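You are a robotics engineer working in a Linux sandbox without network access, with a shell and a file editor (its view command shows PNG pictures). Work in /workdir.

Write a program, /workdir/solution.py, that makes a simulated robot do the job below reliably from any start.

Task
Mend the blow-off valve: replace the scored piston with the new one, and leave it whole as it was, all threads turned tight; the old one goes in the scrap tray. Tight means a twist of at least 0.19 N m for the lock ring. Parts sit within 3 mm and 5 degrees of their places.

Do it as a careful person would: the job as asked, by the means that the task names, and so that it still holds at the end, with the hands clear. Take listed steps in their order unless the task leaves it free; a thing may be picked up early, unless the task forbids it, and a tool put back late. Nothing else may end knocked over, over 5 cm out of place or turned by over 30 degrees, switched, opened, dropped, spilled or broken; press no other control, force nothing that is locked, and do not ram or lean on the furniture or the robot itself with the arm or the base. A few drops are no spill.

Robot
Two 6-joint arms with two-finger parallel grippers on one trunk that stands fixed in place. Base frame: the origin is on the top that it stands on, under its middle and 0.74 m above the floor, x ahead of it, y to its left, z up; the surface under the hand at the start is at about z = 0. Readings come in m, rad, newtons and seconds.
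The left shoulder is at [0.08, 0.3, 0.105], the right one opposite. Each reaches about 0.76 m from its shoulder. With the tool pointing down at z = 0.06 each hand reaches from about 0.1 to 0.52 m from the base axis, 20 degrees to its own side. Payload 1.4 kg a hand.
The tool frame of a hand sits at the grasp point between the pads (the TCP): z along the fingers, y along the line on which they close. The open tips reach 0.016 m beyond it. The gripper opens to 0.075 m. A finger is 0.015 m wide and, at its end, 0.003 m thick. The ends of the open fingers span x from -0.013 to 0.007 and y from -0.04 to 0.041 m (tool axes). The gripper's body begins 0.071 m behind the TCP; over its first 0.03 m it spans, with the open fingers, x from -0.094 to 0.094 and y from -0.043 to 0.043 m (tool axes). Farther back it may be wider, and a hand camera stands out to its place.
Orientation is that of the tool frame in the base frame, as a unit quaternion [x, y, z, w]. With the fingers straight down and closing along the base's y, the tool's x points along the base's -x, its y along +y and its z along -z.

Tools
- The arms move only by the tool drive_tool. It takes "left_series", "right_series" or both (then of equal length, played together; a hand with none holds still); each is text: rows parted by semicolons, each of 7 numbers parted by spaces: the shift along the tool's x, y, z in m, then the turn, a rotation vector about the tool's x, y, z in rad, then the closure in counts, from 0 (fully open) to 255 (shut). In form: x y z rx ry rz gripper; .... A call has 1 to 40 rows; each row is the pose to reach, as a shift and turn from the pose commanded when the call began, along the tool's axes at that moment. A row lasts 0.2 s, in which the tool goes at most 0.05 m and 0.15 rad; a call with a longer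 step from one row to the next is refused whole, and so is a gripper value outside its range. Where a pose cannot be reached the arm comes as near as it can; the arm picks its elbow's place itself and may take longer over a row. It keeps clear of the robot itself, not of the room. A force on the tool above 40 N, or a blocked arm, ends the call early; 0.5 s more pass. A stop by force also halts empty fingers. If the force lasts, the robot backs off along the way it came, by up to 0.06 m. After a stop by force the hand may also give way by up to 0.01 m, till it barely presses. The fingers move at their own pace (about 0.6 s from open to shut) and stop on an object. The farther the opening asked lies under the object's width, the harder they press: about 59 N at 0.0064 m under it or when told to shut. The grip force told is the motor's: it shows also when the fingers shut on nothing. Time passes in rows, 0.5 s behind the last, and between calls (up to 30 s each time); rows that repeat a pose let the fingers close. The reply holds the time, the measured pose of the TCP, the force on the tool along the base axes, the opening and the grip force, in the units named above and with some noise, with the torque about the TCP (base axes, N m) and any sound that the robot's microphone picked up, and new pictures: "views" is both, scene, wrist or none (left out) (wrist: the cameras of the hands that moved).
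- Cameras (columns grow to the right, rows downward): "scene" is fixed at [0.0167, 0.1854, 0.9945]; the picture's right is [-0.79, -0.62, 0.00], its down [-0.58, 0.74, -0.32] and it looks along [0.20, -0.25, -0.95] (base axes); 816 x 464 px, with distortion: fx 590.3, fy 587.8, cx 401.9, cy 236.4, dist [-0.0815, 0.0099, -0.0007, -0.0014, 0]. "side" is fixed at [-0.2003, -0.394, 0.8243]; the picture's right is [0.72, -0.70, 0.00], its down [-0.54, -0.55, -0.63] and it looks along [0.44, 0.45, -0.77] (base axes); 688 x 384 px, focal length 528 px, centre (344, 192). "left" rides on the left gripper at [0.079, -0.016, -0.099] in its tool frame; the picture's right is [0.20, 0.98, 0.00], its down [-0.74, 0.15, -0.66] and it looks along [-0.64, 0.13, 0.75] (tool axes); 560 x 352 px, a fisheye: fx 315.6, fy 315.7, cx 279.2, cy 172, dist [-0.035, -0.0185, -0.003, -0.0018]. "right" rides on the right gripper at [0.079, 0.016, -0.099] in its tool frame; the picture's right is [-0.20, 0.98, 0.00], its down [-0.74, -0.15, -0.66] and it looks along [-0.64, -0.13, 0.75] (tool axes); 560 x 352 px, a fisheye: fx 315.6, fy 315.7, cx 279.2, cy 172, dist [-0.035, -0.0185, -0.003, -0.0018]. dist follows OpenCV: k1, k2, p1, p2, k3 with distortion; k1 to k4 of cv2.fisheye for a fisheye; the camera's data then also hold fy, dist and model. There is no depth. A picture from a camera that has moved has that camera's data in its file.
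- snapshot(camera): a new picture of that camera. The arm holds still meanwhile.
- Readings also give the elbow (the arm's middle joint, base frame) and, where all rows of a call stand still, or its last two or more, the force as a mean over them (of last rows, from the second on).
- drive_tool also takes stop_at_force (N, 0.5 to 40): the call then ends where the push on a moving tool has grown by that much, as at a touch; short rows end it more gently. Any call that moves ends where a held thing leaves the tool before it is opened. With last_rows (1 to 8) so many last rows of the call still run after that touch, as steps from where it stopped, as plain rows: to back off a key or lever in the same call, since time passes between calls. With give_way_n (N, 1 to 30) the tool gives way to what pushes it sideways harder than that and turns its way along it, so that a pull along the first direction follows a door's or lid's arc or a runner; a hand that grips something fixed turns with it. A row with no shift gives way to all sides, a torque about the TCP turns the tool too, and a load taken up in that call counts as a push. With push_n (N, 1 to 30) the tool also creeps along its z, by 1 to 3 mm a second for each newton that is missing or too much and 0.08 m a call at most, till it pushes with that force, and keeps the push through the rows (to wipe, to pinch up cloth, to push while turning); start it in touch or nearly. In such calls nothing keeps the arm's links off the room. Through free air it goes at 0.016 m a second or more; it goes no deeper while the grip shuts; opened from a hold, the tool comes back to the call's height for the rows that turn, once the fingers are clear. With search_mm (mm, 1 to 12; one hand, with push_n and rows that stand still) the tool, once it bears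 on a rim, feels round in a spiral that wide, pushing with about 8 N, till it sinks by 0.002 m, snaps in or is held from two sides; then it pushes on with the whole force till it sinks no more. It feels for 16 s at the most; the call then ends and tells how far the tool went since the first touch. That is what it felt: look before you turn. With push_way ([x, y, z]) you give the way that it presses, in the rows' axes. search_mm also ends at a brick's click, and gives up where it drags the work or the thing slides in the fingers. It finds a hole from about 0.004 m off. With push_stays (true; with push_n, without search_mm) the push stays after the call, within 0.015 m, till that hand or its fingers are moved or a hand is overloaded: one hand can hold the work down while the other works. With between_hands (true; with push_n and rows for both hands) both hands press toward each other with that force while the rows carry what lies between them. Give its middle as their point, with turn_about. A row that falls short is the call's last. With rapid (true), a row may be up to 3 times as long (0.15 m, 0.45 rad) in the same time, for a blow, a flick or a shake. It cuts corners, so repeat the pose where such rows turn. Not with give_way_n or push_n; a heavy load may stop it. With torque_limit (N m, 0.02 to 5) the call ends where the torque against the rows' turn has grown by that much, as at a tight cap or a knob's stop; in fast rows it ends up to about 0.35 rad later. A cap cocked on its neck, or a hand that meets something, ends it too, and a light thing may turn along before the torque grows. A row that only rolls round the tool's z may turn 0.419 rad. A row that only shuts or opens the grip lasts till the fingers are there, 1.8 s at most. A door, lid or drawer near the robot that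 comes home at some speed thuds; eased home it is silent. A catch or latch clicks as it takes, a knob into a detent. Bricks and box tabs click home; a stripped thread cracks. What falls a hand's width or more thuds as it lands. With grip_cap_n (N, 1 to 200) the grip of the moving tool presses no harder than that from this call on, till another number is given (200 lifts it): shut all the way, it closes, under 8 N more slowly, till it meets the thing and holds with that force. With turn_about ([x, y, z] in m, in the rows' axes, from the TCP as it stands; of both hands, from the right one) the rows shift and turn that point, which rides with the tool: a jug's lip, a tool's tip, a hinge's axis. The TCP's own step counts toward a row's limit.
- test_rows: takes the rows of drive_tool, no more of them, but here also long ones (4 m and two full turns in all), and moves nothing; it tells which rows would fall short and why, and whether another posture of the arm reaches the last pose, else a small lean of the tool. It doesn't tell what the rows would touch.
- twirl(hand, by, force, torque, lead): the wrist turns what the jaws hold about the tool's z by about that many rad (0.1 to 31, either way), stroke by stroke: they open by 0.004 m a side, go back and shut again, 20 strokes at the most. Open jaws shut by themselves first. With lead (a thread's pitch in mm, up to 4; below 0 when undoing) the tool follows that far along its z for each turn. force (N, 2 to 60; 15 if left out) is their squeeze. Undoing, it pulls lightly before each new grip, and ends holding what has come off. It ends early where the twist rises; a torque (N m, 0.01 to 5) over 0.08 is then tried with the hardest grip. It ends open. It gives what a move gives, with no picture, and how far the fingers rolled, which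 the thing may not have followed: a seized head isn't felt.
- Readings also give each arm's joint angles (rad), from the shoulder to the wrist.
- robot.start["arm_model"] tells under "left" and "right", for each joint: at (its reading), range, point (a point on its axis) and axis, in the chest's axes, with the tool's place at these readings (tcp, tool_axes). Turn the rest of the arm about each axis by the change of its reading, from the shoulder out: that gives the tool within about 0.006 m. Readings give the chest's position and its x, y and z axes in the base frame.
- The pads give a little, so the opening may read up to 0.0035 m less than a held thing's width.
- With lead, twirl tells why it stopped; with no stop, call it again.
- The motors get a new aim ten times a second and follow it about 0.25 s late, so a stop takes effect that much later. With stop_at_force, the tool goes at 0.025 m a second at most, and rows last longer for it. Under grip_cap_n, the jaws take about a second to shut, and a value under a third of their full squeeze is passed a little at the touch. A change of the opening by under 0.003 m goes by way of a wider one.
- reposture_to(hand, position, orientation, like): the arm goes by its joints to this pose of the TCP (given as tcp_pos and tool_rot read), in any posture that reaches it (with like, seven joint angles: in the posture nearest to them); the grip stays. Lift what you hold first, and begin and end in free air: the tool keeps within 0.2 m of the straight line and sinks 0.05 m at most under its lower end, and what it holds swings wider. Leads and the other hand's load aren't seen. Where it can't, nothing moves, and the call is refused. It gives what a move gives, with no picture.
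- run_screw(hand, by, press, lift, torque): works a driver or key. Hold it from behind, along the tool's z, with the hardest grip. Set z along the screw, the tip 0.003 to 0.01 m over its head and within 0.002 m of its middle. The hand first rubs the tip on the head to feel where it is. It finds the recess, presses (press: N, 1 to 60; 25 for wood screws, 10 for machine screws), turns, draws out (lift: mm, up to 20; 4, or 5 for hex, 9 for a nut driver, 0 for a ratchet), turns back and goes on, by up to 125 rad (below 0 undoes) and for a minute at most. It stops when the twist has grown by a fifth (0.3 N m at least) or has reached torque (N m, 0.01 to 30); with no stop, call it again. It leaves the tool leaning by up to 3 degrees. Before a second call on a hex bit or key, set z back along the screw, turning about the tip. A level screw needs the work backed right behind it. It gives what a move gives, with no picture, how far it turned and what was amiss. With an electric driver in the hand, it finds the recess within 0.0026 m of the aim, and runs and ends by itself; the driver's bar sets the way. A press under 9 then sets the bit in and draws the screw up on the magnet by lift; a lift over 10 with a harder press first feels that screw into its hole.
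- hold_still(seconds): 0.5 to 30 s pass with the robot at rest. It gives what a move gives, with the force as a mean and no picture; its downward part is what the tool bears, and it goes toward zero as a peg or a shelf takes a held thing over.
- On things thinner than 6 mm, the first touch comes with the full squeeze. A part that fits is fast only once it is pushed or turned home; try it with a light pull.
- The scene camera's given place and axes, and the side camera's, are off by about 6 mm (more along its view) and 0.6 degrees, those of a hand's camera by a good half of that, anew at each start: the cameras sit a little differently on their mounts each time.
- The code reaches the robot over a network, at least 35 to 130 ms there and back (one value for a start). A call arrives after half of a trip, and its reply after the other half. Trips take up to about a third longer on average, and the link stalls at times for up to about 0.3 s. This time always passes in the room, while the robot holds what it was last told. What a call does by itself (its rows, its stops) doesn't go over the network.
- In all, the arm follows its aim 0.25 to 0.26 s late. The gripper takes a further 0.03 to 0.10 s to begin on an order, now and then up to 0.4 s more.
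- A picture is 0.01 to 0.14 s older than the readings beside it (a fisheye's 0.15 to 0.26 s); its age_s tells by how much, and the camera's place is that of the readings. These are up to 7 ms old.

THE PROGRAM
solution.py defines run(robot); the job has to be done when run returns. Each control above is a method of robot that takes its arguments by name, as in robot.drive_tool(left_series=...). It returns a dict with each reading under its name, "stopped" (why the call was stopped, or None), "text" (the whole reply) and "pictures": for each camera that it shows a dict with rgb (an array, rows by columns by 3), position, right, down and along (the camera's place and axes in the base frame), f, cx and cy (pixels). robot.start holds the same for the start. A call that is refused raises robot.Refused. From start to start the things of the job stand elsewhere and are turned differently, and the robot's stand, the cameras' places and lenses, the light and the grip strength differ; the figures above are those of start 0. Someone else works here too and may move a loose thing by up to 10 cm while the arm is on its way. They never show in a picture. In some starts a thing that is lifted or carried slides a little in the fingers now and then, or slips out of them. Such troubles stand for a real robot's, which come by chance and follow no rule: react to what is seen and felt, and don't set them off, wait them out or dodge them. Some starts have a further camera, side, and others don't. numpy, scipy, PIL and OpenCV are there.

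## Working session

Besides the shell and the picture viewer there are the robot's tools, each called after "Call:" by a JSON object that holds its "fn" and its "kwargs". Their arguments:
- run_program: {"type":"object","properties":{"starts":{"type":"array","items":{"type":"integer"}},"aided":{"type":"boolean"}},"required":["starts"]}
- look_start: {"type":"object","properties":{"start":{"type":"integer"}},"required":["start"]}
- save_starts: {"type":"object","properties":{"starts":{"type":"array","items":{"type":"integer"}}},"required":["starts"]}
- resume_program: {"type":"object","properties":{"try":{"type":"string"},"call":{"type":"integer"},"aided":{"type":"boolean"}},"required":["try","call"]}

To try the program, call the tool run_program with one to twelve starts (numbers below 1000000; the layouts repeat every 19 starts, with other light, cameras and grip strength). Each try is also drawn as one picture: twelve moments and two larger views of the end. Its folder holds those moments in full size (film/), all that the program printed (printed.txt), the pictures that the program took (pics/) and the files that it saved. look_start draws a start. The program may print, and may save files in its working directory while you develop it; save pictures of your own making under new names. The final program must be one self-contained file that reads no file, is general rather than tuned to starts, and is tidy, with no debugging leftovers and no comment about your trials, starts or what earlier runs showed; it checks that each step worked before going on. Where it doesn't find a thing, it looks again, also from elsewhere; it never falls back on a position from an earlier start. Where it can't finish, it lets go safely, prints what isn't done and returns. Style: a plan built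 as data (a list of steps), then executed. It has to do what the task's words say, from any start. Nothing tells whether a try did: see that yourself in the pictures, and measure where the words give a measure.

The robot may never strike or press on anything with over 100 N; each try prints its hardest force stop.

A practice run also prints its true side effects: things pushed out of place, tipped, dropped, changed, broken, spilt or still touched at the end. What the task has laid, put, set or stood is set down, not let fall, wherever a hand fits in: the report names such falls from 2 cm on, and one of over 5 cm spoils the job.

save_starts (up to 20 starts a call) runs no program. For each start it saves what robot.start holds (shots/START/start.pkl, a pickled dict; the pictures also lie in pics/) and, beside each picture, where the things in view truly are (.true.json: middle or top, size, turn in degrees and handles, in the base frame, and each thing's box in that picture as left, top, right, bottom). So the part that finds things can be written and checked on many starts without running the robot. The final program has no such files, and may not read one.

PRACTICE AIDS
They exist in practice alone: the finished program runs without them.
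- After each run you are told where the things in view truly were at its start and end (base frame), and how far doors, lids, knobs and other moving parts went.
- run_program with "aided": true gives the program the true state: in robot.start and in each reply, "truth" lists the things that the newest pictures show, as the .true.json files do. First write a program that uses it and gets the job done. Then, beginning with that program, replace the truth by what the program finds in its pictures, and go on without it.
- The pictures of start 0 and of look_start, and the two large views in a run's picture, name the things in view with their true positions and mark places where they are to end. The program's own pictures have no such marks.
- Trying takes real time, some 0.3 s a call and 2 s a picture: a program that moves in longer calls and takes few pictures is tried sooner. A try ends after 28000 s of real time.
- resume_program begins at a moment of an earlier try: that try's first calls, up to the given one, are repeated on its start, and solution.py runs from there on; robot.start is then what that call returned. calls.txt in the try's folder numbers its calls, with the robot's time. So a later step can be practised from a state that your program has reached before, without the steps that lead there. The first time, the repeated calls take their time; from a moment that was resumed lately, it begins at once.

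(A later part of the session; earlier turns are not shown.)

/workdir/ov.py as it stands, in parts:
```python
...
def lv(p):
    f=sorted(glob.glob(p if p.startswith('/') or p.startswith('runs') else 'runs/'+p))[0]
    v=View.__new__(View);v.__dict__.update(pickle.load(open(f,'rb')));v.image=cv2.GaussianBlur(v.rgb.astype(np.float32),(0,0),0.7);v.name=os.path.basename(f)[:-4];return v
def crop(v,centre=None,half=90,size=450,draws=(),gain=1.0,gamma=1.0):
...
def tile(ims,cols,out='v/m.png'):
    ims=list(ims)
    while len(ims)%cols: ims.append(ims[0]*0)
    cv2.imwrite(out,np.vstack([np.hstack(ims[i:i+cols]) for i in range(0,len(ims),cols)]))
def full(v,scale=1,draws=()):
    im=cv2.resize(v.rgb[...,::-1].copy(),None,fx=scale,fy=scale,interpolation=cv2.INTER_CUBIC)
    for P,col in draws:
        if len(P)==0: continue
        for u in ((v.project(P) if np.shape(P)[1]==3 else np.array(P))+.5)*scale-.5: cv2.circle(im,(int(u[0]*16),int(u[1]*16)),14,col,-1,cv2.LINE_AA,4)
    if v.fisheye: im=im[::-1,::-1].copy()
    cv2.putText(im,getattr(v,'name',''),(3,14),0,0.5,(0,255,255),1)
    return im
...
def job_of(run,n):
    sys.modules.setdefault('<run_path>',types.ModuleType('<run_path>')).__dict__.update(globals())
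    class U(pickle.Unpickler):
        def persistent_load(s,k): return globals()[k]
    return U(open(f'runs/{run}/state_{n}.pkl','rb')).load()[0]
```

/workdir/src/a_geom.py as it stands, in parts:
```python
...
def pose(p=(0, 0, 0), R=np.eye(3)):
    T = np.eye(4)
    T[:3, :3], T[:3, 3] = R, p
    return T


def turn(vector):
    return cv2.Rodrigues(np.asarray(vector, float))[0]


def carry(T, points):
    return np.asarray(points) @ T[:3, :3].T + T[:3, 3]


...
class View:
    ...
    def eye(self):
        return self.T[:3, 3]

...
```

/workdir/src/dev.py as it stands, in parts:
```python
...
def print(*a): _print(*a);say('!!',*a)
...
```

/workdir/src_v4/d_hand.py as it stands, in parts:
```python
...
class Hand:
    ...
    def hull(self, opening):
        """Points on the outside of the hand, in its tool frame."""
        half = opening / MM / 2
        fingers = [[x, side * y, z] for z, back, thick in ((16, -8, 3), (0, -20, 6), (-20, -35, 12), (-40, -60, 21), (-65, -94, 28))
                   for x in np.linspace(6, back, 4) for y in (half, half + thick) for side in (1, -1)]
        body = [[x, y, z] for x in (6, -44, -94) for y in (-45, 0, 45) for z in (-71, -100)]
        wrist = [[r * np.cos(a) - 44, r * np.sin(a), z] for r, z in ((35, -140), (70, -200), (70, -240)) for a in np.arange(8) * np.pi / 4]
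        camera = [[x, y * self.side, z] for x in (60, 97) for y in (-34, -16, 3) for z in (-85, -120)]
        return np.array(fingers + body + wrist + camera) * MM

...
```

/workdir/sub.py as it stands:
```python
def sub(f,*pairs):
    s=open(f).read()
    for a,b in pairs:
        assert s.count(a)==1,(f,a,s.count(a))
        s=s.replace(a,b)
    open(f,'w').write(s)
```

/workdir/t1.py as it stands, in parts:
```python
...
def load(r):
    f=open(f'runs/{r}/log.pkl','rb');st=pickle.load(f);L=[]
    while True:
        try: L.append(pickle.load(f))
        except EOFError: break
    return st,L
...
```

```bash
cd /workdir; cat src/dev.py exp.py exp10.py exp11.py ov.py t1.py
```

```text
import pickle as _pk, sys as _sys, os as _os, time as _time, traceback as _tb, types as _types
np.set_printoptions(precision=1,suppress=True,linewidth=250)
_out=open('out.txt','w',buffering=1)
_J=[None];_t0=_time.time()
_print=print
def say(*a): _print(*a,file=_out)
def print(*a): _print(*a);say('!!',*a)
_NAMES={'lock ring':'lock ring','dome':'valve dome','spring seat':'spring seat','spring':'piston spring','scored piston':'scored piston','new piston':'new piston'}
class Rec:
    "logs every call"
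    def __init__(s,robot): s._r=robot; s.start=robot.start; s.Refused=robot.Refused; s.n=0; s.f=open('log.pkl','wb'); _pk.dump({k:v for k,v in robot.start.items() if k!='pictures'},s.f)
    def __getattr__(s,name):
        def f(**kw):
            s.n+=1
            r=getattr(s._r,name)(**kw); _pk.dump((s.n,name,kw,{k:v for k,v in r.items() if k!='pictures'},{c:{k:v for k,v in p.items() if k!='rgb'} for c,p in r.get('pictures',{}).items()}),s.f); s.f.flush()
            if r.get('stopped'): say('   #',s.n,name,'STOP',r['stopped'][:110 if 'as much as was asked' not in r['stopped'] else 60])
            x=[l for l in r['text'].split('\n') if not l.startswith(('left','right','chest','time_s','taken','stopped')) or 'out of reach' in l]
            if x and name!='test_rows': say('   #',s.n,name,'TEXT',x)
            return r
        return f
def _v0():
    b=_J[0].bench
    return np.zeros(3) if b.valve is None else b.valve[:3,3]
def show(h,tag=''):
    T=h.T;p=T[:3,3]-_v0();j=_J[0]
    say('#%d'%h.link.robot.n,tag,'t%.0f'%h.link.state['time_s'],h.name[0],p*1000,'tilt',T[:2,2]/DEG,'roll %.0f'%(wrap(yaw_of(T)-h.bearing(T[:3,3]))/DEG),'F',h.reading('wrist_force'),'Tz',h.reading('ft_torque')[2],'w %.1f'%(h.width*1000),h.reading('finger_force'),*(('part',((T@j.hold)[:3,3]-_v0())*1e3) if j.held else ()))
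def _reg(): _sys.modules.setdefault(__name__,_types.ModuleType(__name__)).__dict__.update({k:v for k,v in globals().items() if isinstance(v,type)})
_PARTS={k:v for k,v in globals().items() if isinstance(v,Part)}
class _P(_pk.Pickler):
    def persistent_id(s,o): return next((k for k,v in _PARTS.items() if v is o),None)
class _U(_pk.Unpickler):
    def persistent_load(s,k): return _PARTS[k]
def keep(job,step,tag=''):
    link=job.link;r=link.robot;link.robot=None;st=link.state;link.state={k:(v if k!='pictures' else dict.fromkeys(v)) for k,v in st.items()}
    _reg();_P(open('state_%d.pkl'%r.n,'wb')).dump((job,step));link.robot=r;link.state=st;say('kept',r.n,tag)
def restore(robot,run,n):
    _reg();job,step=_U(open(f'/workdir/runs/{run}/state_{n}.pkl','rb')).load();job.link.robot=Rec(robot);job.link.robot.n=n;_J[0]=job
    for h in job.hands:
        if not hasattr(h,'sag'): h.sag=np.zeros(6);h.chain.low[2]=BENT_ELBOW
    return job,step
def truth(L,name=None):
    d={t['name']:t for t in L.state.get('truth',[]) if 'centre' in t and not any(n in t['name'] for n in ('leaf','tub','aero'))}
    return d.get(_NAMES.get(name,name)) if name else d
def tr(L,*names):
    say('      truth',' | '.join('%s %s y%.0f t%.0f'%(k,(np.array(t['centre'])*1e3).round().astype(int),t['yaw'],t['tilt']) for k,t in truth(L).items() if not names or k in [_NAMES.get(n,n) for n in names]))
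def dump_view(view,link,tag,**more):
    d=dict(view.__dict__);d.pop('image');d.update(more);d['truth']=truth(link);_os.makedirs('views',exist_ok=True);_pk.dump(d,open('views/%04d_%s.pkl'%(link.robot.n,tag),'wb'))
K6=np.array([1e3,1e3,1e3,57.3,57.3,57.3])
def _wrap(owner,name,after=None,before=None):
    f=getattr(owner,name) if owner else globals()[name]
    def g(*a,**k):
        if before: before(*a,**k)
        r=f(*a,**k)
        if after: after(r,*a,**k)
        return r
    if owner: setattr(owner,name,g)
    else: globals()[name]=g
_last={}
def _fit(r,view,shape,expected,*a,**k):
    _last['fit']=r
    if (view.fisheye or shape is not WHOLE) and not (len(a) and len(a[0]) and abs(a[0][4]-0.1)<1e-9 and a[0][0]==0.003):
        nm='valve' if shape is BODY or shape is WHOLE else next((p.name for p in _PARTS.values() if p.shape is shape),'?')
        say('      fit',nm,'%.2f'%r[1],gap(r[0],expected)*K6,'at',r[0][:3,3]*1e3 if nm!='valve' else '')
_wrap(None,'fit_shape',_fit)
_wrap(None,'coloured',lambda r,v,m,p,*a,**k:say('      colour',p.name,'%.2f %.2f'%r))
for _n in 'find_part','find_again': _wrap(None,_n,lambda r,v,p,*a,**k:(say('      found',p.name,None if r is None else (p.foot(r)*1e3,'tilt %.0f way %.0f'%(tilt_of(r)/DEG,top_way(r)/DEG))),tr(_J[0].link,p.name)))
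_wrap(Job,'lift_of',lambda r,j,p,v:(say('      lift_of',p.name,r),tr(j.link,p.name)))
_wrap(Job,'check_hold',lambda r,j,v:say('      hold',j.hold[:3,3]*1e3,'lean %.1f'%(j.lean/DEG)))
def _look(r,h):
    j=_J[0];dump_view(r,h.link,h.name[0]+'_'+(j.held.name.replace(' ','') if j.held else ''),mount=h.mount,V=j.bench.valve,hold=j.hold if j.held else None,held=j.held.name if j.held else None,stack=[p.name for p in j.bench.stack],width=h.width,loose={p.name:T for p,T in j.bench.loose.items()})
    if j.held: tr(h.link,j.held.name)
_wrap(Hand,'look',_look)
_wrap(Link,'picture',lambda r,L,camera:dump_view(r,L,camera) if camera in('scene','side') else None)
_wrap(Hand,'rows',lambda r,h,poses,**k:show(h,'%d%s'%(len(poses),' '+str(k) if k else '')))
_wrap(Hand,'find_mount',lambda r,h:say('mount',r,h.mount[:3,3]*1e3))
_wrap(Job,'stance',lambda r,j,h,pt,*a,**k:say('      stance',h.name[0],pt*1e3,'r %.0f score %.2f roll %.1f lean %.2f'%(norm(pt[:2]-h.base[:2])*1e3,r.score,wrap(r.yaw-h.bearing(pt)),r.lean)))
for _n in ('train','take_off','lower_in','set_down','pick_up','park','touch_down','release','grip','recover','locate','tighten','free_hand'):
    if hasattr(Job,_n): _wrap(Job,_n,before=lambda j,*a,_n=_n,**k:say('--',_n,*[x.name for x in a if isinstance(x,(Part,Hand))]))
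def play(job,first=0,last=99):
    for i,(name,*args) in list(enumerate(PLAN))[first:last]:
        keep(job,i);say('==',i,name,*[a.name for a in args],'real %.0f cpu %.0f'%(_time.time()-_t0,_time.process_time()))
        carry_out(job,name,*args)
    keep(job,min(last,len(PLAN)));say('== end real %.0f cpu %.0f'%(_time.time()-_t0,_time.process_time()))
def fresh(robot):
    _J[0]=Job(Rec(robot));return _J[0]
def guarded(f):
    def run(robot):
        try: f(robot)
        except Exception: say(_tb.format_exc());print(_tb.format_exc()[-100:])
    return run
@guarded
def run(robot):
    play(fresh(robot))
@guarded
def run(robot):
    job,step=restore(robot,'016_start20',226)
    play(job,step,step+1)
_g0=gripping;_tilt0=Job.tilt;_span0=Part.span
def tour(job,part):
    "pictures of a part from several sides"
    T=job.bench.loose[part];h=job.hand;p=part.foot(T)
    for roll in 0,1.2,-1.2:
        t=overlooking(p,h.bearing(p)+roll,0)
        if job.bench.clearance(h.hull(h.width),[t])>0.01:
            job.travel(t);h.look();tr(job.link,part.name)
def topple(job,part):
    global gripping
    h=job.main;T=job.bench.loose[part];q=quarters(T)
    if q==0:
        gripping=lambda pt,T,yaw,lean=0.:downward(pt.foot(T)+max(0.02,pt.waist+0.0106)*UP-0.0085*np.sin(lean)*heading(yaw),yaw,lean) if quarters(T)==0 and lean else _g0(pt,T,yaw,lean)
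        ch=grips(h,T,(FORTH,BACK))
    else:
        gripping=lambda pt,T,yaw,lean=0.:shifted(_g0(pt,T,yaw,lean),-0.005*np.sin(lean)*heading(yaw))
        ch=[(top_way(T),FORTH),(top_way(T)+np.pi,BACK)]
    Part.span=lambda s,T:s.girth
    ok=job.pick_up(part,h,ch);gripping=_g0;Part.span=_span0
    lam=h.T[:3,2]@heading(yaw_of(h.T))
    Job.tilt=property(lambda s:s.lean-(BACK if lam>0 else FORTH))
    try:
        job.set_down(job.free_spot([h]))
    except Mishap as e: say('MISHAP',e)
    Job.tilt=_tilt0
    tour(job,part)
def fixed(job):
    job.park();job.link.picture('scene')
    if 'side' in job.link.state['pictures']: job.link.picture('side')
    tr(job.link)
@guarded
def run(robot):
    job,step=restore(robot,'018_start31',176)
    for part in SEAT,RING,SPRING,DOME,NEW_PISTON:
        say('== topple',part.name);topple(job,part)
    fixed(job);keep(job,step,'lying')
    for part in SEAT,RING:
        say('== topple',part.name);topple(job,part)
    fixed(job);keep(job,step,'flipped')
"offline helpers on top of src"
import glob,pickle,os,sys
for f in sorted(glob.glob('/workdir/src/[a-z]_*.py')): exec(compile(open(f).read(),f,'exec'))
np.set_printoptions(precision=2,suppress=True,linewidth=200)
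def lv(p):
    f=sorted(glob.glob(p if p.startswith('/') or p.startswith('runs') else 'runs/'+p))[0]
    v=View.__new__(View);v.__dict__.update(pickle.load(open(f,'rb')));v.image=cv2.GaussianBlur(v.rgb.astype(np.float32),(0,0),0.7);v.name=os.path.basename(f)[:-4];return v
def crop(v,centre=None,half=90,size=450,draws=(),gain=1.0,gamma=1.0):
    c=np.array([280,176.]) if centre is None else (v.project(centre) if len(centre)==3 else np.array(centre,float))
    s=size/2/half;sg=-1 if v.fisheye else 1
    M=np.array([[sg*s,0,size/2-sg*s*c[0]],[0,sg*s,size/2-sg*s*c[1]]])
    im=cv2.warpAffine(v.rgb[...,::-1].copy(),M,(size,size),flags=cv2.INTER_CUBIC)
    im=np.clip(255*(im/255.*gain)**gamma,0,255).astype(np.uint8)
    for P,col in draws:
        if len(P)==0: continue
        uv=(v.project(P) if np.shape(P)[1]==3 else np.array(P))@M[:,:2].T+M[:,2]
        for u in uv: cv2.circle(im,(int(u[0]*16),int(u[1]*16)),16,col,-1,cv2.LINE_AA,4)
    cv2.putText(im,getattr(v,'name',''),(3,14),0,0.5,(0,255,255),1)
    return im
def tile(ims,cols,out='v/m.png'):
    ims=list(ims)
    while len(ims)%cols: ims.append(ims[0]*0)
    cv2.imwrite(out,np.vstack([np.hstack(ims[i:i+cols]) for i in range(0,len(ims),cols)]))
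def full(v,scale=1,draws=()):
    im=cv2.resize(v.rgb[...,::-1].copy(),None,fx=scale,fy=scale,interpolation=cv2.INTER_CUBIC)
    for P,col in draws:
        if len(P)==0: continue
        for u in ((v.project(P) if np.shape(P)[1]==3 else np.array(P))+.5)*scale-.5: cv2.circle(im,(int(u[0]*16),int(u[1]*16)),14,col,-1,cv2.LINE_AA,4)
    if v.fisheye: im=im[::-1,::-1].copy()
    cv2.putText(im,getattr(v,'name',''),(3,14),0,0.5,(0,255,255),1)
    return im
import types
def state(p):
    sys.modules.setdefault('<run_path>',types.ModuleType('<run_path>')).__dict__.update(globals())
    return pickle.load(open(sorted(glob.glob('runs/'+p))[0],'rb'))
def dims(make,p0,obs,sig=1.5,blurs=(3,2,1.3,.9,.7,.7),spread=None,fixed=()):
    "make(p)->shape; obs=[(view,T,others,spread)]; fits p (mm) with each pose free within its spread"
    names=list(p0);p=np.array([p0[k] for k in names],float);pp=p.copy();Ts=[o[1] for o in obs];n=len(p)
    sg=np.array([1e-3 if k in fixed else sig for k in names])
    for blur in blurs:
        N=n+6*len(obs);A=np.zeros((N,N));b=np.zeros(N);A[:n,:n]=np.diag(sg**-2);b[:n]=(pp-p)/sg**2;sups=[]
        for i,(v,T0,others,spr) in enumerate(obs):
            T=Ts[i];mk=lambda q:make(**dict(zip(names,q)))
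            sh=mk(p);P,D=all_edges(v,sh,T);keep=v.shows(P)&in_sight(v,P,[(sh,T),*others]);P,D=P[keep],D[keep]
            uv,nm=edge_normals(v,P,D);off,cl=edge_candidates(v,uv,nm,np.ceil(2.5*blur))
            t,s=nearest_edges(off,cl,np.zeros(len(P)),blur);sups.append(s.mean())
            J=np.zeros((len(P),N));J[:,n+6*i:n+6*i+6]=edge_jacobian(v,P,uv,nm,T[:3,3])
            for k in range(n):
                q=p.copy();q[k]+=.01;J[:,k]=((v.project(all_edges(v,mk(q),T)[0][keep])-uv)*nm).sum(1)/.01
            W=J.T*s/(1.5*blur)**2;A+=W@J;b+=W@t
            pr=np.asarray(spr,float)**-2;sl=slice(n+6*i,n+6*i+6);A[sl,sl]+=np.diag(pr);b[sl]+=pr*gap(T0,T)
        x=np.linalg.solve(A,b);p=p+x[:n];Ts=[nudge(T,x[n+6*i:n+6*i+6]) for i,T in enumerate(Ts)]
    sd=np.sqrt(np.diag(np.linalg.inv(A)))[:n]
    print({k:'%.2f±%.2f'%(a,s) for k,a,s in zip(names,p,sd)},np.array(sups))
    return make(**dict(zip(names,p))),Ts
import json
def shot(n,cam='scene'):
    st=pickle.load(open(f'shots/{n}/start.pkl','rb'))
    if cam not in st['pictures']: return None,None
    v=View(st['pictures'][cam]);v.name=f'{n}{cam}'
    t=json.load(open(glob.glob(f'shots/{n}/pics/*{cam}.true.json')[0]));return v,t
def job_of(run,n):
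    sys.modules.setdefault('<run_path>',types.ModuleType('<run_path>')).__dict__.update(globals())
    class U(pickle.Unpickler):
        def persistent_load(s,k): return globals()[k]
    return U(open(f'runs/{run}/state_{n}.pkl','rb')).load()[0]
import pickle,sys,numpy as np
def load(r):
    f=open(f'runs/{r}/log.pkl','rb');st=pickle.load(f);L=[]
    while True:
        try: L.append(pickle.load(f))
        except EOFError: break
    return st,L
if __name__=='__main__':
  for s in (1,7,8,9,13):
    st,L=load(f'011_start{s}')
    print(s,[t for t in st['truth'] if 'ring' in t['name'] and 'spring' not in t['name']])
  st,L=load('011_start7')
  for n,name,kw,r,p in L[352:362]:
    print(n,name,[ (t['centre'],t['yaw']) for t in r.get('truth',[]) if t['name']=='lock ring'])
  print(L[353][3]['text'])
```

```bash
cd /workdir; grep -nE "^==|^--|MISHAP|STOP|TEXT|found|truth" runs/019_start31/out.txt | cut -c1-220 | sed -n 1,260p
```

```text
1:== topple spring seat
2:-- pick_up spring seat left
3:-- park
10:      found spring seat (array([201.5, 141.7,  -1.2]), 'tilt 0 way 18')
11:      truth spring seat [196 141   8] y-161 t0
16:      found spring seat (array([200.8, 139.3,  -1.1]), 'tilt 1 way 69')
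17:      truth spring seat [196 141   8] y-161 t0
21:      found spring seat (array([201. , 138.9,  -1.7]), 'tilt 1 way -71')
22:      truth spring seat [196 141   8] y-161 t0
23:-- grip spring seat
25:      truth spring seat [196 141   8] y-162 t1
51:-- set_down
55:      truth spring seat [197 186  56] y-25 t86
59:-- touch_down
62:-- release
67:      found spring seat (array([204.7, 188.6,  -0.3]), 'tilt 90 way 64')
68:      truth spring seat [199 188  14] y-26 t90
70:      truth spring seat [199 188  14] y-26 t90
72:      truth spring seat [199 188  14] y-26 t90
74:      truth spring seat [199 188  14] y-26 t90
75:== topple lock ring
76:-- pick_up lock ring left
82:      found lock ring (array([172.4,  34.9,   1.1]), 'tilt 0 way -76')
83:      truth lock ring [166  36  10] y-158 t0
89:      found lock ring (array([170.5,  32.6,   2.8]), 'tilt 1 way 37')
90:      truth lock ring [166  36  10] y-158 t0
94:      found lock ring (array([171.2,  32.7,   2.6]), 'tilt 1 way -19')
95:      truth lock ring [166  36  10] y-158 t0
96:-- grip lock ring
98:      truth lock ring [165  36  10] y-159 t0
166:-- set_down
170:      truth lock ring [318 308  69] y-1 t86
174:-- touch_down
178:-- release
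183:      found lock ring (array([316.1, 307.9,  -2. ]), 'tilt 90 way 87')
184:      truth lock ring [311 307  29] y-3 t90
186:      truth lock ring [311 307  29] y-3 t90
188:      truth lock ring [311 307  29] y-3 t90
190:      truth lock ring [311 307  29] y-3 t90
191:== topple spring
192:-- pick_up spring left
198:      found spring (array([ 96.5, 110.1,  -0.3]), 'tilt 0 way 9')
199:      truth piston spring [ 89 112  16] y-107 t0
204:      found spring (array([ 92.4, 113.4,   0.4]), 'tilt 1 way -27')
205:      truth piston spring [ 89 112  16] y-107 t0
210:      found spring (array([ 92.3, 113.9,  -0.2]), 'tilt 2 way -82')
211:      truth piston spring [ 89 112  16] y-107 t0
215:      found spring (array([ 92.1, 112.7,   1.5]), 'tilt 1 way -28')
216:      truth piston spring [ 89 112  16] y-107 t0
220:      found spring (array([ 92.6, 113.1,   1.1]), 'tilt 3 way -82')
221:      truth piston spring [ 89 112  16] y-107 t0
222:-- grip spring
224:      truth piston spring [ 89 112  16] y-106 t0
230:-- set_down
233:      truth piston spring [177  40  51] y-154 t85
237:-- touch_down
240:-- release
245:      found spring (array([187.9,  35. ,  -0.9]), 'tilt 89 way 115')
246:      truth piston spring [181  38  12] y-155 t90
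248:      truth piston spring [181  38  12] y-155 t90
250:      truth piston spring [181  38  12] y-155 t90
252:      truth piston spring [181  38  12] y-155 t90
253:== topple dome
254:-- pick_up dome left
260:      found dome (array([308.1, 186.2,  -5.5]), 'tilt 1 way -46')
261:      truth valve dome [302 187  31] y-50 t0
266:      found dome (array([309.4, 184.5,  -1.9]), 'tilt 0 way -55')
267:      truth valve dome [302 187  31] y-50 t0
271:      found dome (array([311.1, 183.6,  -1.8]), 'tilt 1 way -33')
272:      truth valve dome [302 187  31] y-50 t0
276:      found dome (array([310.6, 183.9,  -2.3]), 'tilt 1 way -21')
277:      truth valve dome [302 187  31] y-50 t0
278:-- grip dome
280:      truth valve dome [301 187  31] y-50 t0
426:-- set_down
429:      truth valve dome [269 228  65] y-165 t84
433:-- touch_down
434:   # 294 drive_tool TEXT ['the left forearm leant on something, up to 8 N']
436:   # 295 drive_tool TEXT ['the left forearm leant on something, up to 12 N']
438:   # 296 drive_tool TEXT ['the left forearm leant on something, up to 5 N']
440:-- release
445:      found dome (array([279.4, 229.9,   0.9]), 'tilt 95 way -87')
446:      truth valve dome [274 225  20] y175 t96
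448:      truth valve dome [274 225  20] y175 t96
450:      truth valve dome [274 225  20] y175 t96
452:      truth valve dome [274 225  20] y175 t96
453:== topple new piston
454:-- pick_up new piston left
460:      found new piston (array([405.9, 212.6,  -2.9]), 'tilt 1 way -54')
461:      truth new piston [401 213  27] y136 t0
466:      found new piston (array([406.2, 211.8,  -0.4]), 'tilt 1 way -139')
467:      truth new piston [401 213  27] y136 t0
471:      found new piston (array([408.3, 211.5,  -1.1]), 'tilt 0 way -54')
472:      truth new piston [401 213  27] y136 t0
476:      found new piston (array([406.6, 211.4,  -0.7]), 'tilt 0 way -27')
477:      truth new piston [401 213  27] y136 t0
478:-- grip new piston
480:      truth new piston [402 212  27] y136 t0
572:-- set_down
575:      truth new piston [382 230  57] y163 t86
579:-- touch_down
583:-- release
588:      found new piston (array([383.9, 217.2,  -3.5]), 'tilt 91 way 73')
589:      truth new piston [383 228  16] y163 t90
591:      truth new piston [383 228  16] y163 t90
593:      truth new piston [383 228  16] y163 t90
595:      truth new piston [383 228  16] y163 t90
596:-- park
598:      truth new piston [383 228  16] y163 t90 | piston spring [181  38  12] y-155 t90 | spring seat [199 188  14] y-26 t90 | valve dome [274 225  20] y175 t96 | lock ring [311 307  29] y-3 t90 | scored piston [ 301 -
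600:== topple spring seat
601:-- pick_up spring seat left
602:-- park
609:      found spring seat (array([206. , 189.8,  -0.1]), 'tilt 89 way 64')
610:      truth spring seat [199 188  14] y-26 t90
615:      found spring seat (array([205.4, 187.8,   0.8]), 'tilt 89 way 64')
616:      truth spring seat [199 188  14] y-26 t90
622:      found spring seat (array([204.6, 187.2,   1.8]), 'tilt 90 way 64')
623:      truth spring seat [199 188  14] y-26 t90
629:      found spring seat (array([204.6, 187.3,   2.3]), 'tilt 90 way 63')
630:      truth spring seat [199 188  14] y-26 t90
636:      found spring seat (array([204.8, 187.5,   2.2]), 'tilt 90 way 63')
637:      truth spring seat [199 188  14] y-26 t90
643:      found spring seat (array([204.5, 187.4,   2.4]), 'tilt 90 way 64')
644:      truth spring seat [199 188  14] y-26 t90
648:-- grip spring seat
650:      truth spring seat [196 190  14] y-26 t90
656:-- set_down
660:      truth spring seat [193 143  47] y6 t176
664:-- touch_down
667:-- release
672:      found spring seat (array([202.6, 141.1,   0.6]), 'tilt 180 way -106')
673:      truth spring seat [197 140   8] y6 t180
675:      truth spring seat [197 140   8] y6 t180
677:      truth spring seat [197 140   8] y6 t180
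679:      truth spring seat [197 140   8] y6 t180
680:== topple lock ring
681:-- pick_up lock ring left
688:      found lock ring (array([315.9, 307.4,  -1.8]), 'tilt 90 way 87')
689:      truth lock ring [311 307  29] y-3 t90
694:      found lock ring (array([315.9, 309.5,  -0.3]), 'tilt 89 way 87')
695:      truth lock ring [311 307  29] y-3 t90
699:      found lock ring (array([315.8, 307.6,  -0.1]), 'tilt 89 way 86')
700:      truth lock ring [311 307  29] y-3 t90
704:      found lock ring (array([315.8, 308.7,  -0.2]), 'tilt 90 way 86')
705:      truth lock ring [311 307  29] y-3 t90
706:-- grip lock ring
708:      truth lock ring [312 307  29] y-3 t90
722:-- set_down
725:      truth lock ring [333 353  53] y-13 t173
729:-- touch_down
733:-- release
738:      found lock ring (array([337. , 351.8,  -2.7]), 'tilt 179 way 124')
739:      truth lock ring [333 351  10] y-12 t180
741:      truth lock ring [333 351  10] y-12 t180
743:      truth lock ring [333 351  10] y-12 t180
745:      truth lock ring [333 351  10] y-12 t180
746:-- park
748:      truth new piston [383 228  16] y163 t90 | piston spring [181  37  12] y-155 t90 | spring seat [197 140   8] y6 t180 | valve dome [274 225  20] y175 t96 | lock ring [333 351  10] y-12 t180 | scored piston [ 301 
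```

```bash
cd /workdir; cat > q1.py <<'E'
from ov import *
ims=[]
for n in '0335_scene','0419_scene':
    v=lv(f'019_start31/views/{n}.pkl');ims.append(crop(v,np.array([0.28,0.2,0]),half=150,size=800))
for n in '0336_side','0420_side':
    v=lv(f'019_start31/views/{n}.pkl');ims.append(crop(v,np.array([0.28,0.2,0]),half=110,size=800))
tile(ims,2)
E
python3 q1.py
```

```text
(no output)
```

View /workdir/v/m.png

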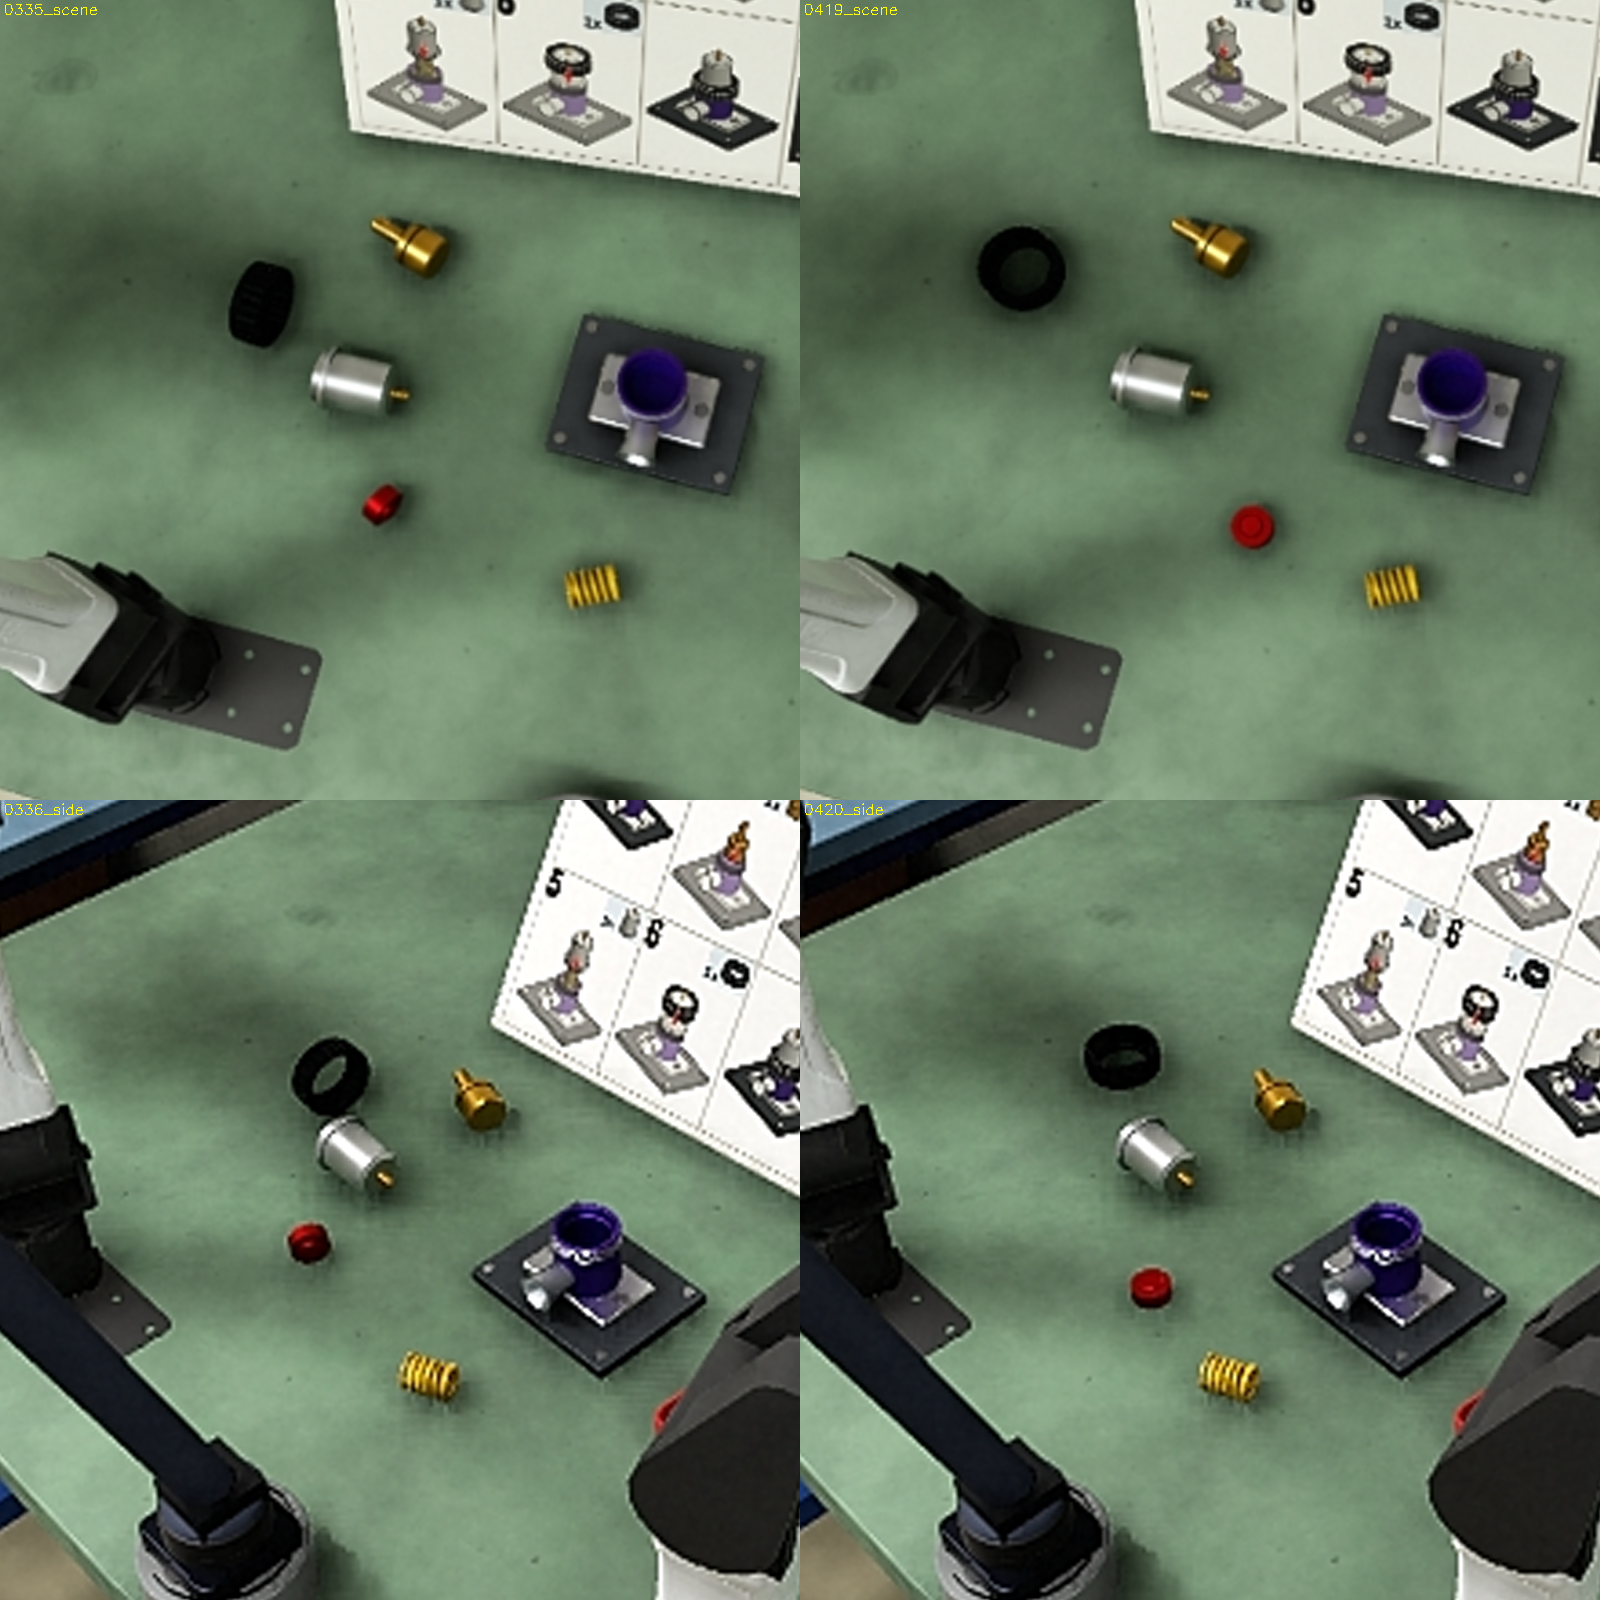

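```bash
cd /workdir; sed -n 405,452p runs/019_start31/out.txt | cut -c1-200; sed -n 570,590p runs/019_start31/out.txt | cut -c1-200; python3 - <<'E'
from t1 import *
st,L=load('019_start31')
for n,name,kw,r,p in L:
    if 290<=n<=298: print(n,r['left_joint angles'],r['left_elbow'],r['left_tcp_pos'],r['left_wrist_force'])
E
ls runs/019_start31 runs/019_start31/film
```

```text
      stance l [350. 155.   0.] r 324 score -0.43 roll 1.5 lean -0.72
      stance l [95. 95.  0.] r 208 score 0.94 roll 0.6 lean 0.00
      stance l [95. 95.  0.] r 208 score 0.15 roll 1.2 lean -0.72
      stance l [290. 155.   0.] r 272 score 1.00 roll 0.0 lean 0.00
      stance l [290. 155.   0.] r 272 score -0.17 roll -1.8 lean -0.72
      stance l [320. 215.   0.] r 273 score 1.00 roll 0.0 lean 0.00
      stance l [320. 215.   0.] r 273 score -0.27 roll -1.2 lean -0.72
      stance l [275. 155.   0.] r 259 score 1.00 roll 0.0 lean 0.00
      stance l [275. 155.   0.] r 259 score 0.02 roll 1.8 lean -0.72
      stance l [140. 110.   0.] r 206 score 1.00 roll 0.0 lean 0.00
      stance l [140. 110.   0.] r 206 score 0.05 roll 1.8 lean -0.72
      stance l [ 80. 110.   0.] r 191 score 0.94 roll 0.6 lean 0.00
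      stance l [ 80. 110.   0.] r 191 score 0.27 roll 1.5 lean -0.72
      stance l [155. 125.   0.] r 199 score 1.00 roll 0.0 lean 0.00
      stance l [155. 125.   0.] r 199 score 0.01 roll 0.6 lean -0.72
      stance l [125. -25.   0.] r 331 score 1.00 roll 0.0 lean 0.00
      stance l [125. -25.   0.] r 331 score -0.22 roll 1.5 lean -0.72
      stance l [125. -40.   0.] r 346 score 1.00 roll 0.0 lean 0.00
      stance l [125. -40.   0.] r 346 score -0.06 roll 1.5 lean -0.72
      stance l [275. 230.   0.] r 226 score 1.00 roll 0.0 lean 0.00
      stance l [275. 230.   0.] r 226 score 0.37 roll -1.2 lean -0.72
-- set_down
      stance l [275. 230.   0.] r 226 score 0.37 roll -1.2 lean -0.72
#291 26 t554 l [-43.8 191.8  69.4] tilt [-2.3 37.4] roll -66 F [-6.0, 4.2, -0.8] Tz 0.1 w 36.0 30.6 part [-45.9 232.3  60.7]
      truth valve dome [269 228  65] y-165 t84
      fit dome 0.72 [-0.6 -0.2  0.7  0.3 -1.5 -0. ] at [24.3  0.1 33.9]
      hold [24.3  0.1 33.9] lean 43.8
#293 6 t556 l [-45.  191.3  39.1] tilt [-2.  37.5] roll -66 F [0.4, 0.4, 0.0] Tz 0.0 w 36.0 31.0 part [-47.2 231.8  29.4]
-- touch_down
   # 294 drive_tool TEXT ['the left forearm leant on something, up to 8 N']
#294 8 t558 l [-44.2 190.6  33.6] tilt [-1.4 37.3] roll -66 F [-1.8, 1.4, 2.8] Tz 0.04 w 36.0 30.4 part [-46.1 231.1  23.7]
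   # 295 drive_tool TEXT ['the left forearm leant on something, up to 12 N']
#295 6 t560 l [-44.1 190.   33.1] tilt [-1.3 37.2] roll -66 F [-4.6, 2.9, 2.6] Tz 0.05 w 36.0 30.9 part [-46.  230.5  23.1]
   # 296 drive_tool TEXT ['the left forearm leant on something, up to 5 N']
#296 2 t561 l [-44.  190.   33.3] tilt [-1.2 37.2] roll -66 F [-0.7, 0.5, 0.5] Tz 0.0 w 36.0 30.8 part [-45.8 230.5  23.3]
-- release
#297 1 t562 l [-44.1 190.   33.4] tilt [-1.2 37.3] roll -66 F [-1.3, 0.6, 0.5] Tz 0.03 w 58.0 0.1
#298 11 t564 l [-44.4 216.5 112.6] tilt [0.2 0.5] roll -72 F [2.0, -3.0, 1.2] Tz 0.0 w 58.0 0.1
      fit dome 0.62 [ 3.4  2.3 -0.6 -1.3 -0.1  0.3] at [277.7 260.8  24.3]
      colour dome 0.60 0.00
      found dome (array([279.4, 229.9,   0.9]), 'tilt 95 way -87')
      truth valve dome [274 225  20] y175 t96
#300 19 t569 l [-54.7 205.4 112.9] tilt [0.1 0.4] roll 0 F [-0.6, 0.0, 0.2] Tz -0.05 w 58.0 0.0
      truth valve dome [274 225  20] y175 t96
#302 19 t574 l [-50.1 190.6 111.5] tilt [-0.2 -0. ] roll 72 F [0.7, -0.6, -0.6] Tz -0.04 w 58.0 0.1
      truth valve dome [274 225  20] y175 t96
#304 28 t580 l [-42.1 217.3 110.5] tilt [-0.   0.1] roll -72 F [1.3, -1.5, 1.4] Tz -0.02 w 58.0 0.1
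      truth valve dome [274 225  20] y175 t96
      stance l [380. 215.   0.] r 331 score 1.00 roll 0.0 lean 0.00
      stance l [380. 215.   0.] r 331 score 0.48 roll 1.5 lean -0.72
-- set_down
      stance l [380. 215.   0.] r 331 score 0.48 roll 1.5 lean -0.72
#319 24 t610 l [ 63.5 197.8  58.5] tilt [-12.2 -35.1] roll 84 F [2.1, 0.0, -0.4] Tz 0.03 w 30.8 32.3 part [ 55.5 174.5  51.6]
      truth new piston [382 230  57] y163 t86
      fit scored piston 0.84 [-0.2  0.  -0.   0.2  0.1 -0. ] at [14.2 -0.  21.2]
      hold [14.2 -0.  21.2] lean 45.2
#321 5 t612 l [ 62.9 197.1  30.5] tilt [-12.2 -35.3] roll 84 F [-0.8, -1.1, 0.9] Tz -0.01 w 30.8 32.2 part [ 54.8 173.8  23.6]
-- touch_down
#322 8 t615 l [ 63.8 196.4  20.7] tilt [-12.1 -35.8] roll 84 F [4.5, 1.2, -0.4] Tz -0.09 w 30.8 32.3 part [ 55.8 173.1  14.1]
#323 6 t616 l [ 63.6 196.7  20.9] tilt [-11.9 -36. ] roll 84 F [-0.2, 0.0, 1.5] Tz -0.07 w 30.8 32.1 part [ 55.8 173.3  14.3]
#324 2 t618 l [ 63.5 196.4  21.1] tilt [-12.  -35.9] roll 84 F [3.0, 1.6, -2.3] Tz -0.06 w 30.8 32.3 part [ 55.6 173.   14.6]
-- release
#325 1 t618 l [ 63.7 196.6  21.7] tilt [-12. -36.] roll 84 F [0.8, -0.6, 0.1] Tz 0.03 w 52.8 0.1
#326 11 t621 l [ 55.1 173.  110.9] tilt [-0.4 -0.6] roll 89 F [-2.7, 0.0, -3.0] Tz 0.0 w 52.8 0.1
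      fit scored piston 0.78 [ 3.8  1.8 -1.9 -1.   0.3  1.7] at [379.5 202.9  12.8]
      colour new piston 0.87 0.00
      found new piston (array([383.9, 217.2,  -3.5]), 'tilt 91 way 73')
      truth new piston [383 228  16] y163 t90
#328 21 t626 l [ 49.2 192.9 109. ] tilt [-0.3 -0.4] roll 0 F [-0.4, -0.2, -0.1] Tz 0.02 w 52.8 0.1
290 [0.41, -0.499, 0.0, 2.609, 0.297, 1.534, -0.042] [-0.0381, 0.3419, 0.337] [0.2997, 0.1911, 0.0547] [0.2, -1.0, -2.1]
291 [0.757, 0.436, 0.0, 1.845, 1.457, 2.0, -0.637] [0.156, 0.21, 0.3439] [0.274, 0.2256, 0.0725] [-6.0, 4.2, -0.8]
runs/019_start31:
calls.txt
film
film.png
log.pkl
out.txt
pics
printed.txt
solution.py
state_336.pkl
state_420.pkl
views

runs/019_start31/film:
00_0s.png
01_30s.png
02_79s.png
03_115s.png
04_153s.png
05_195s.png
06_274s.png
07_344s.png
08_431s.png
09_535s.png
10_720s.png
11_789s.pngTraceback (most recent call last):
  File "<stdin>", line 4, in <module>
KeyError: 'left_joint angles'
```

```bash
cd /workdir; python3 - <<'E'
from ov import *
from t1 import load
st,L=load('019_start31')
j=job_of('019_start31',336);h=j.hands[0]
for n,name,kw,r,p in L:
    if 290<=n<=298 and 'left_joint angles' in r: print(n,r['left_joint angles'],r['left_elbow'],r['left_tcp_pos'],r['left_wrist_force'])
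print(h.chain.points, h.chain.axes,h.chain.low,h.chain.high,h.chain.rest, j.bench.leaflet, j.bench.valve)
for n,name,kw,r,p in L:
    if n==295:
        q=np.array(r['left_joint angles'])[h.chain.used]+h.offsets[:6]
        T=np.eye(4)
        for a,ax,pt in zip(q-h.chain.rest,h.chain.axes,h.chain.points):
            print(carry(T,pt)+h.offsets[6:]);R=turn(a*ax);T=T@pose(pt-R@pt,R)
        print(r['text'])
E
```

```text
290 [0.41, -0.499, 0.0, 2.609, 0.297, 1.534, -0.042] [-0.0381, 0.3419, 0.337] [0.2997, 0.1911, 0.0547] [0.2, -1.0, -2.1]
291 [0.757, 0.436, 0.0, 1.845, 1.457, 2.0, -0.637] [0.156, 0.21, 0.3439] [0.274, 0.2256, 0.0725] [-6.0, 4.2, -0.8]
293 [0.763, 0.494, 0.0, 1.899, 1.347, 2.002, -0.634] [0.1649, 0.2, 0.3379] [0.273, 0.2249, 0.0421] [0.4, 0.4, 0.0]
294 [0.766, 0.499, 0.0, 1.911, 1.319, 2.005, -0.632] [0.165, 0.1981, 0.337] [0.2738, 0.2243, 0.0365] [-1.8, 1.4, 2.8]
295 [0.768, 0.501, 0.0, 1.909, 1.318, 2.005, -0.632] [0.166, 0.198, 0.3371] [0.2739, 0.2237, 0.036] [-4.6, 2.9, 2.6]
296 [0.768, 0.499, 0.0, 1.909, 1.318, 2.005, -0.632] [0.165, 0.1981, 0.337] [0.274, 0.2237, 0.0362] [-0.7, 0.5, 0.5]
297 [0.768, 0.499, 0.0, 1.909, 1.319, 2.005, -0.632] [0.165, 0.1981, 0.337] [0.2739, 0.2237, 0.0363] [-1.3, 0.6, 0.5]
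298 [0.412, -0.124, 0.0, 1.991, 1.3, 1.55, -1.126] [0.048, 0.3049, 0.3671] [0.2705, 0.2474, 0.112] [2.0, -3.0, 1.2]
[[0.06 0.3  0.06]
 [0.08 0.3  0.1 ]
 [0.19 0.3  0.34]
 [0.45 0.3  0.35]
 [0.48 0.3  0.27]
 [0.44 0.3  0.24]] [[ 0.    0.   -1.  ]
 [ 0.01  1.    0.  ]
 [ 0.01  1.    0.  ]
 [ 0.01  1.    0.  ]
 [ 1.   -0.01 -0.03]
 [ 0.03  0.    1.  ]] [-2.58 -1.54  0.46 -1.54  0.03 -2.06] [3.02 2.06 3.05 1.54 3.11 2.06] [0.01 0.45 1.33 1.39 1.57 0.01] [array([ 0.51, -0.12], dtype=float32), array([0.47, 0.3 ], dtype=float32)] [[-1.   -0.   -0.    0.32]
 [ 0.   -1.   -0.    0.03]
 [-0.   -0.    1.    0.  ]
 [ 0.    0.    0.    1.  ]]
[0.05 0.3  0.07]
[0.07 0.28 0.11]
[0.16 0.19 0.34]
[0.31 0.05 0.19]
[0.3  0.05 0.11]
[0.28 0.1  0.1 ]
time_s: 559.7
left_tcp_pos: [0.2739, 0.2237, 0.036]
left_tool_rot: [0.65, 0.675, 0.225, -0.268]
left_wrist_force: [-4.6, 2.9, 2.6]
left_ft_torque: [0.01, -0.07, 0.05]
left_width: 0.036
left_finger_force: 30.9
left_joint angles: [0.768, 0.501, 0.0, 1.909, 1.318, 2.005, -0.632]
left_elbow: [0.166, 0.198, 0.3371]
right_tcp_pos: [0.1462, -0.524, 0.1592]
right_tool_rot: [0.536, 0.844, 0.016, 0.023]
right_wrist_force: [0.7, 0.1, 0.5]
right_ft_torque: [0.01, 0.02, 0.04]
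right_width: 0.0331
right_finger_force: 0.1
right_joint angles: [-1.223, 0.038, 0.0, 1.649, 1.44, 1.517, -0.093]
right_elbow: [0.0699, -0.3279, 0.3689]
left joints allow a turn about the tool's z of: [1.396, -2.793]
the left forearm leant on something, up to 12 N
chest position: [0.0001, 0.0, 0.105]
chest axes: [[1.0, 0.0, 0.0], [0.0, 1.0, 0.0], [0.0, 0.0, 1.0]]
```

View /workdir/runs/019_start31/film.png

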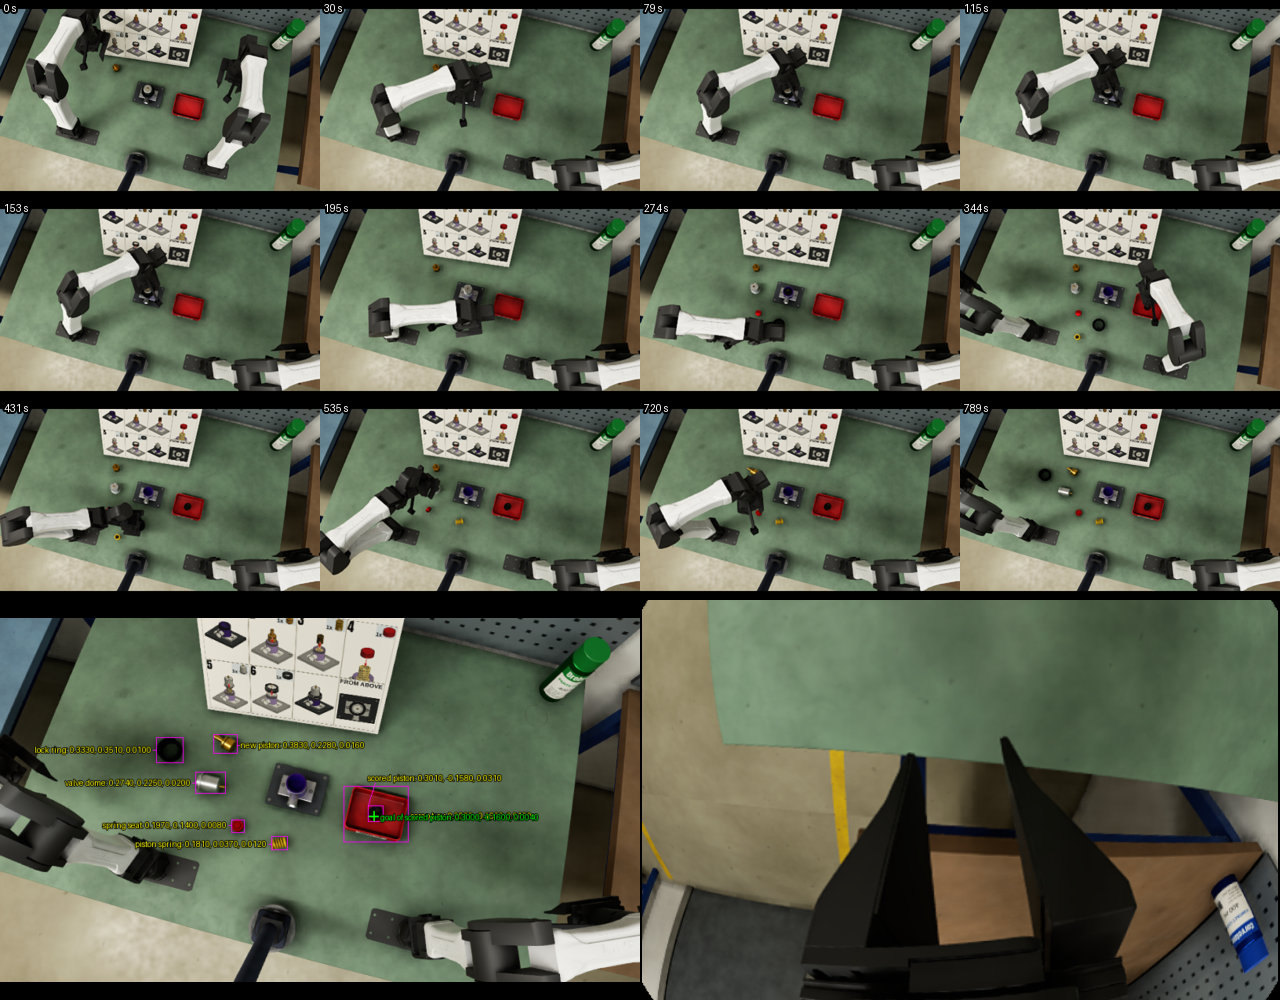

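```bash
cd /workdir; python3 - <<'E'
from sub import sub
sub('src/d_hand.py',("((35, -140), (70, -200), (70, -240))","((70, -135), (70, -190), (70, -240))"))
E
cat > q2.py <<'E'
from ov import *
fs=sorted(glob.glob('runs/019_start31/views/*_l_.pkl'))
ims=[]
for f in fs:
    v=lv(f)
    if v.name[:4] in ('0206','0208','0210','0212','0236','0238','0240','0242','0270','0272','0274','0276','0299','0301','0303','0305','0327','0329','0331','0333','0382','0384','0386','0388','0411','0413','0415','0417','0183','0217'):
        ims.append(cv2.resize(full(v),None,fx=.72,fy=.72))
tile(ims,5)
E
python3 q2.py
```

```text
(no output)
```

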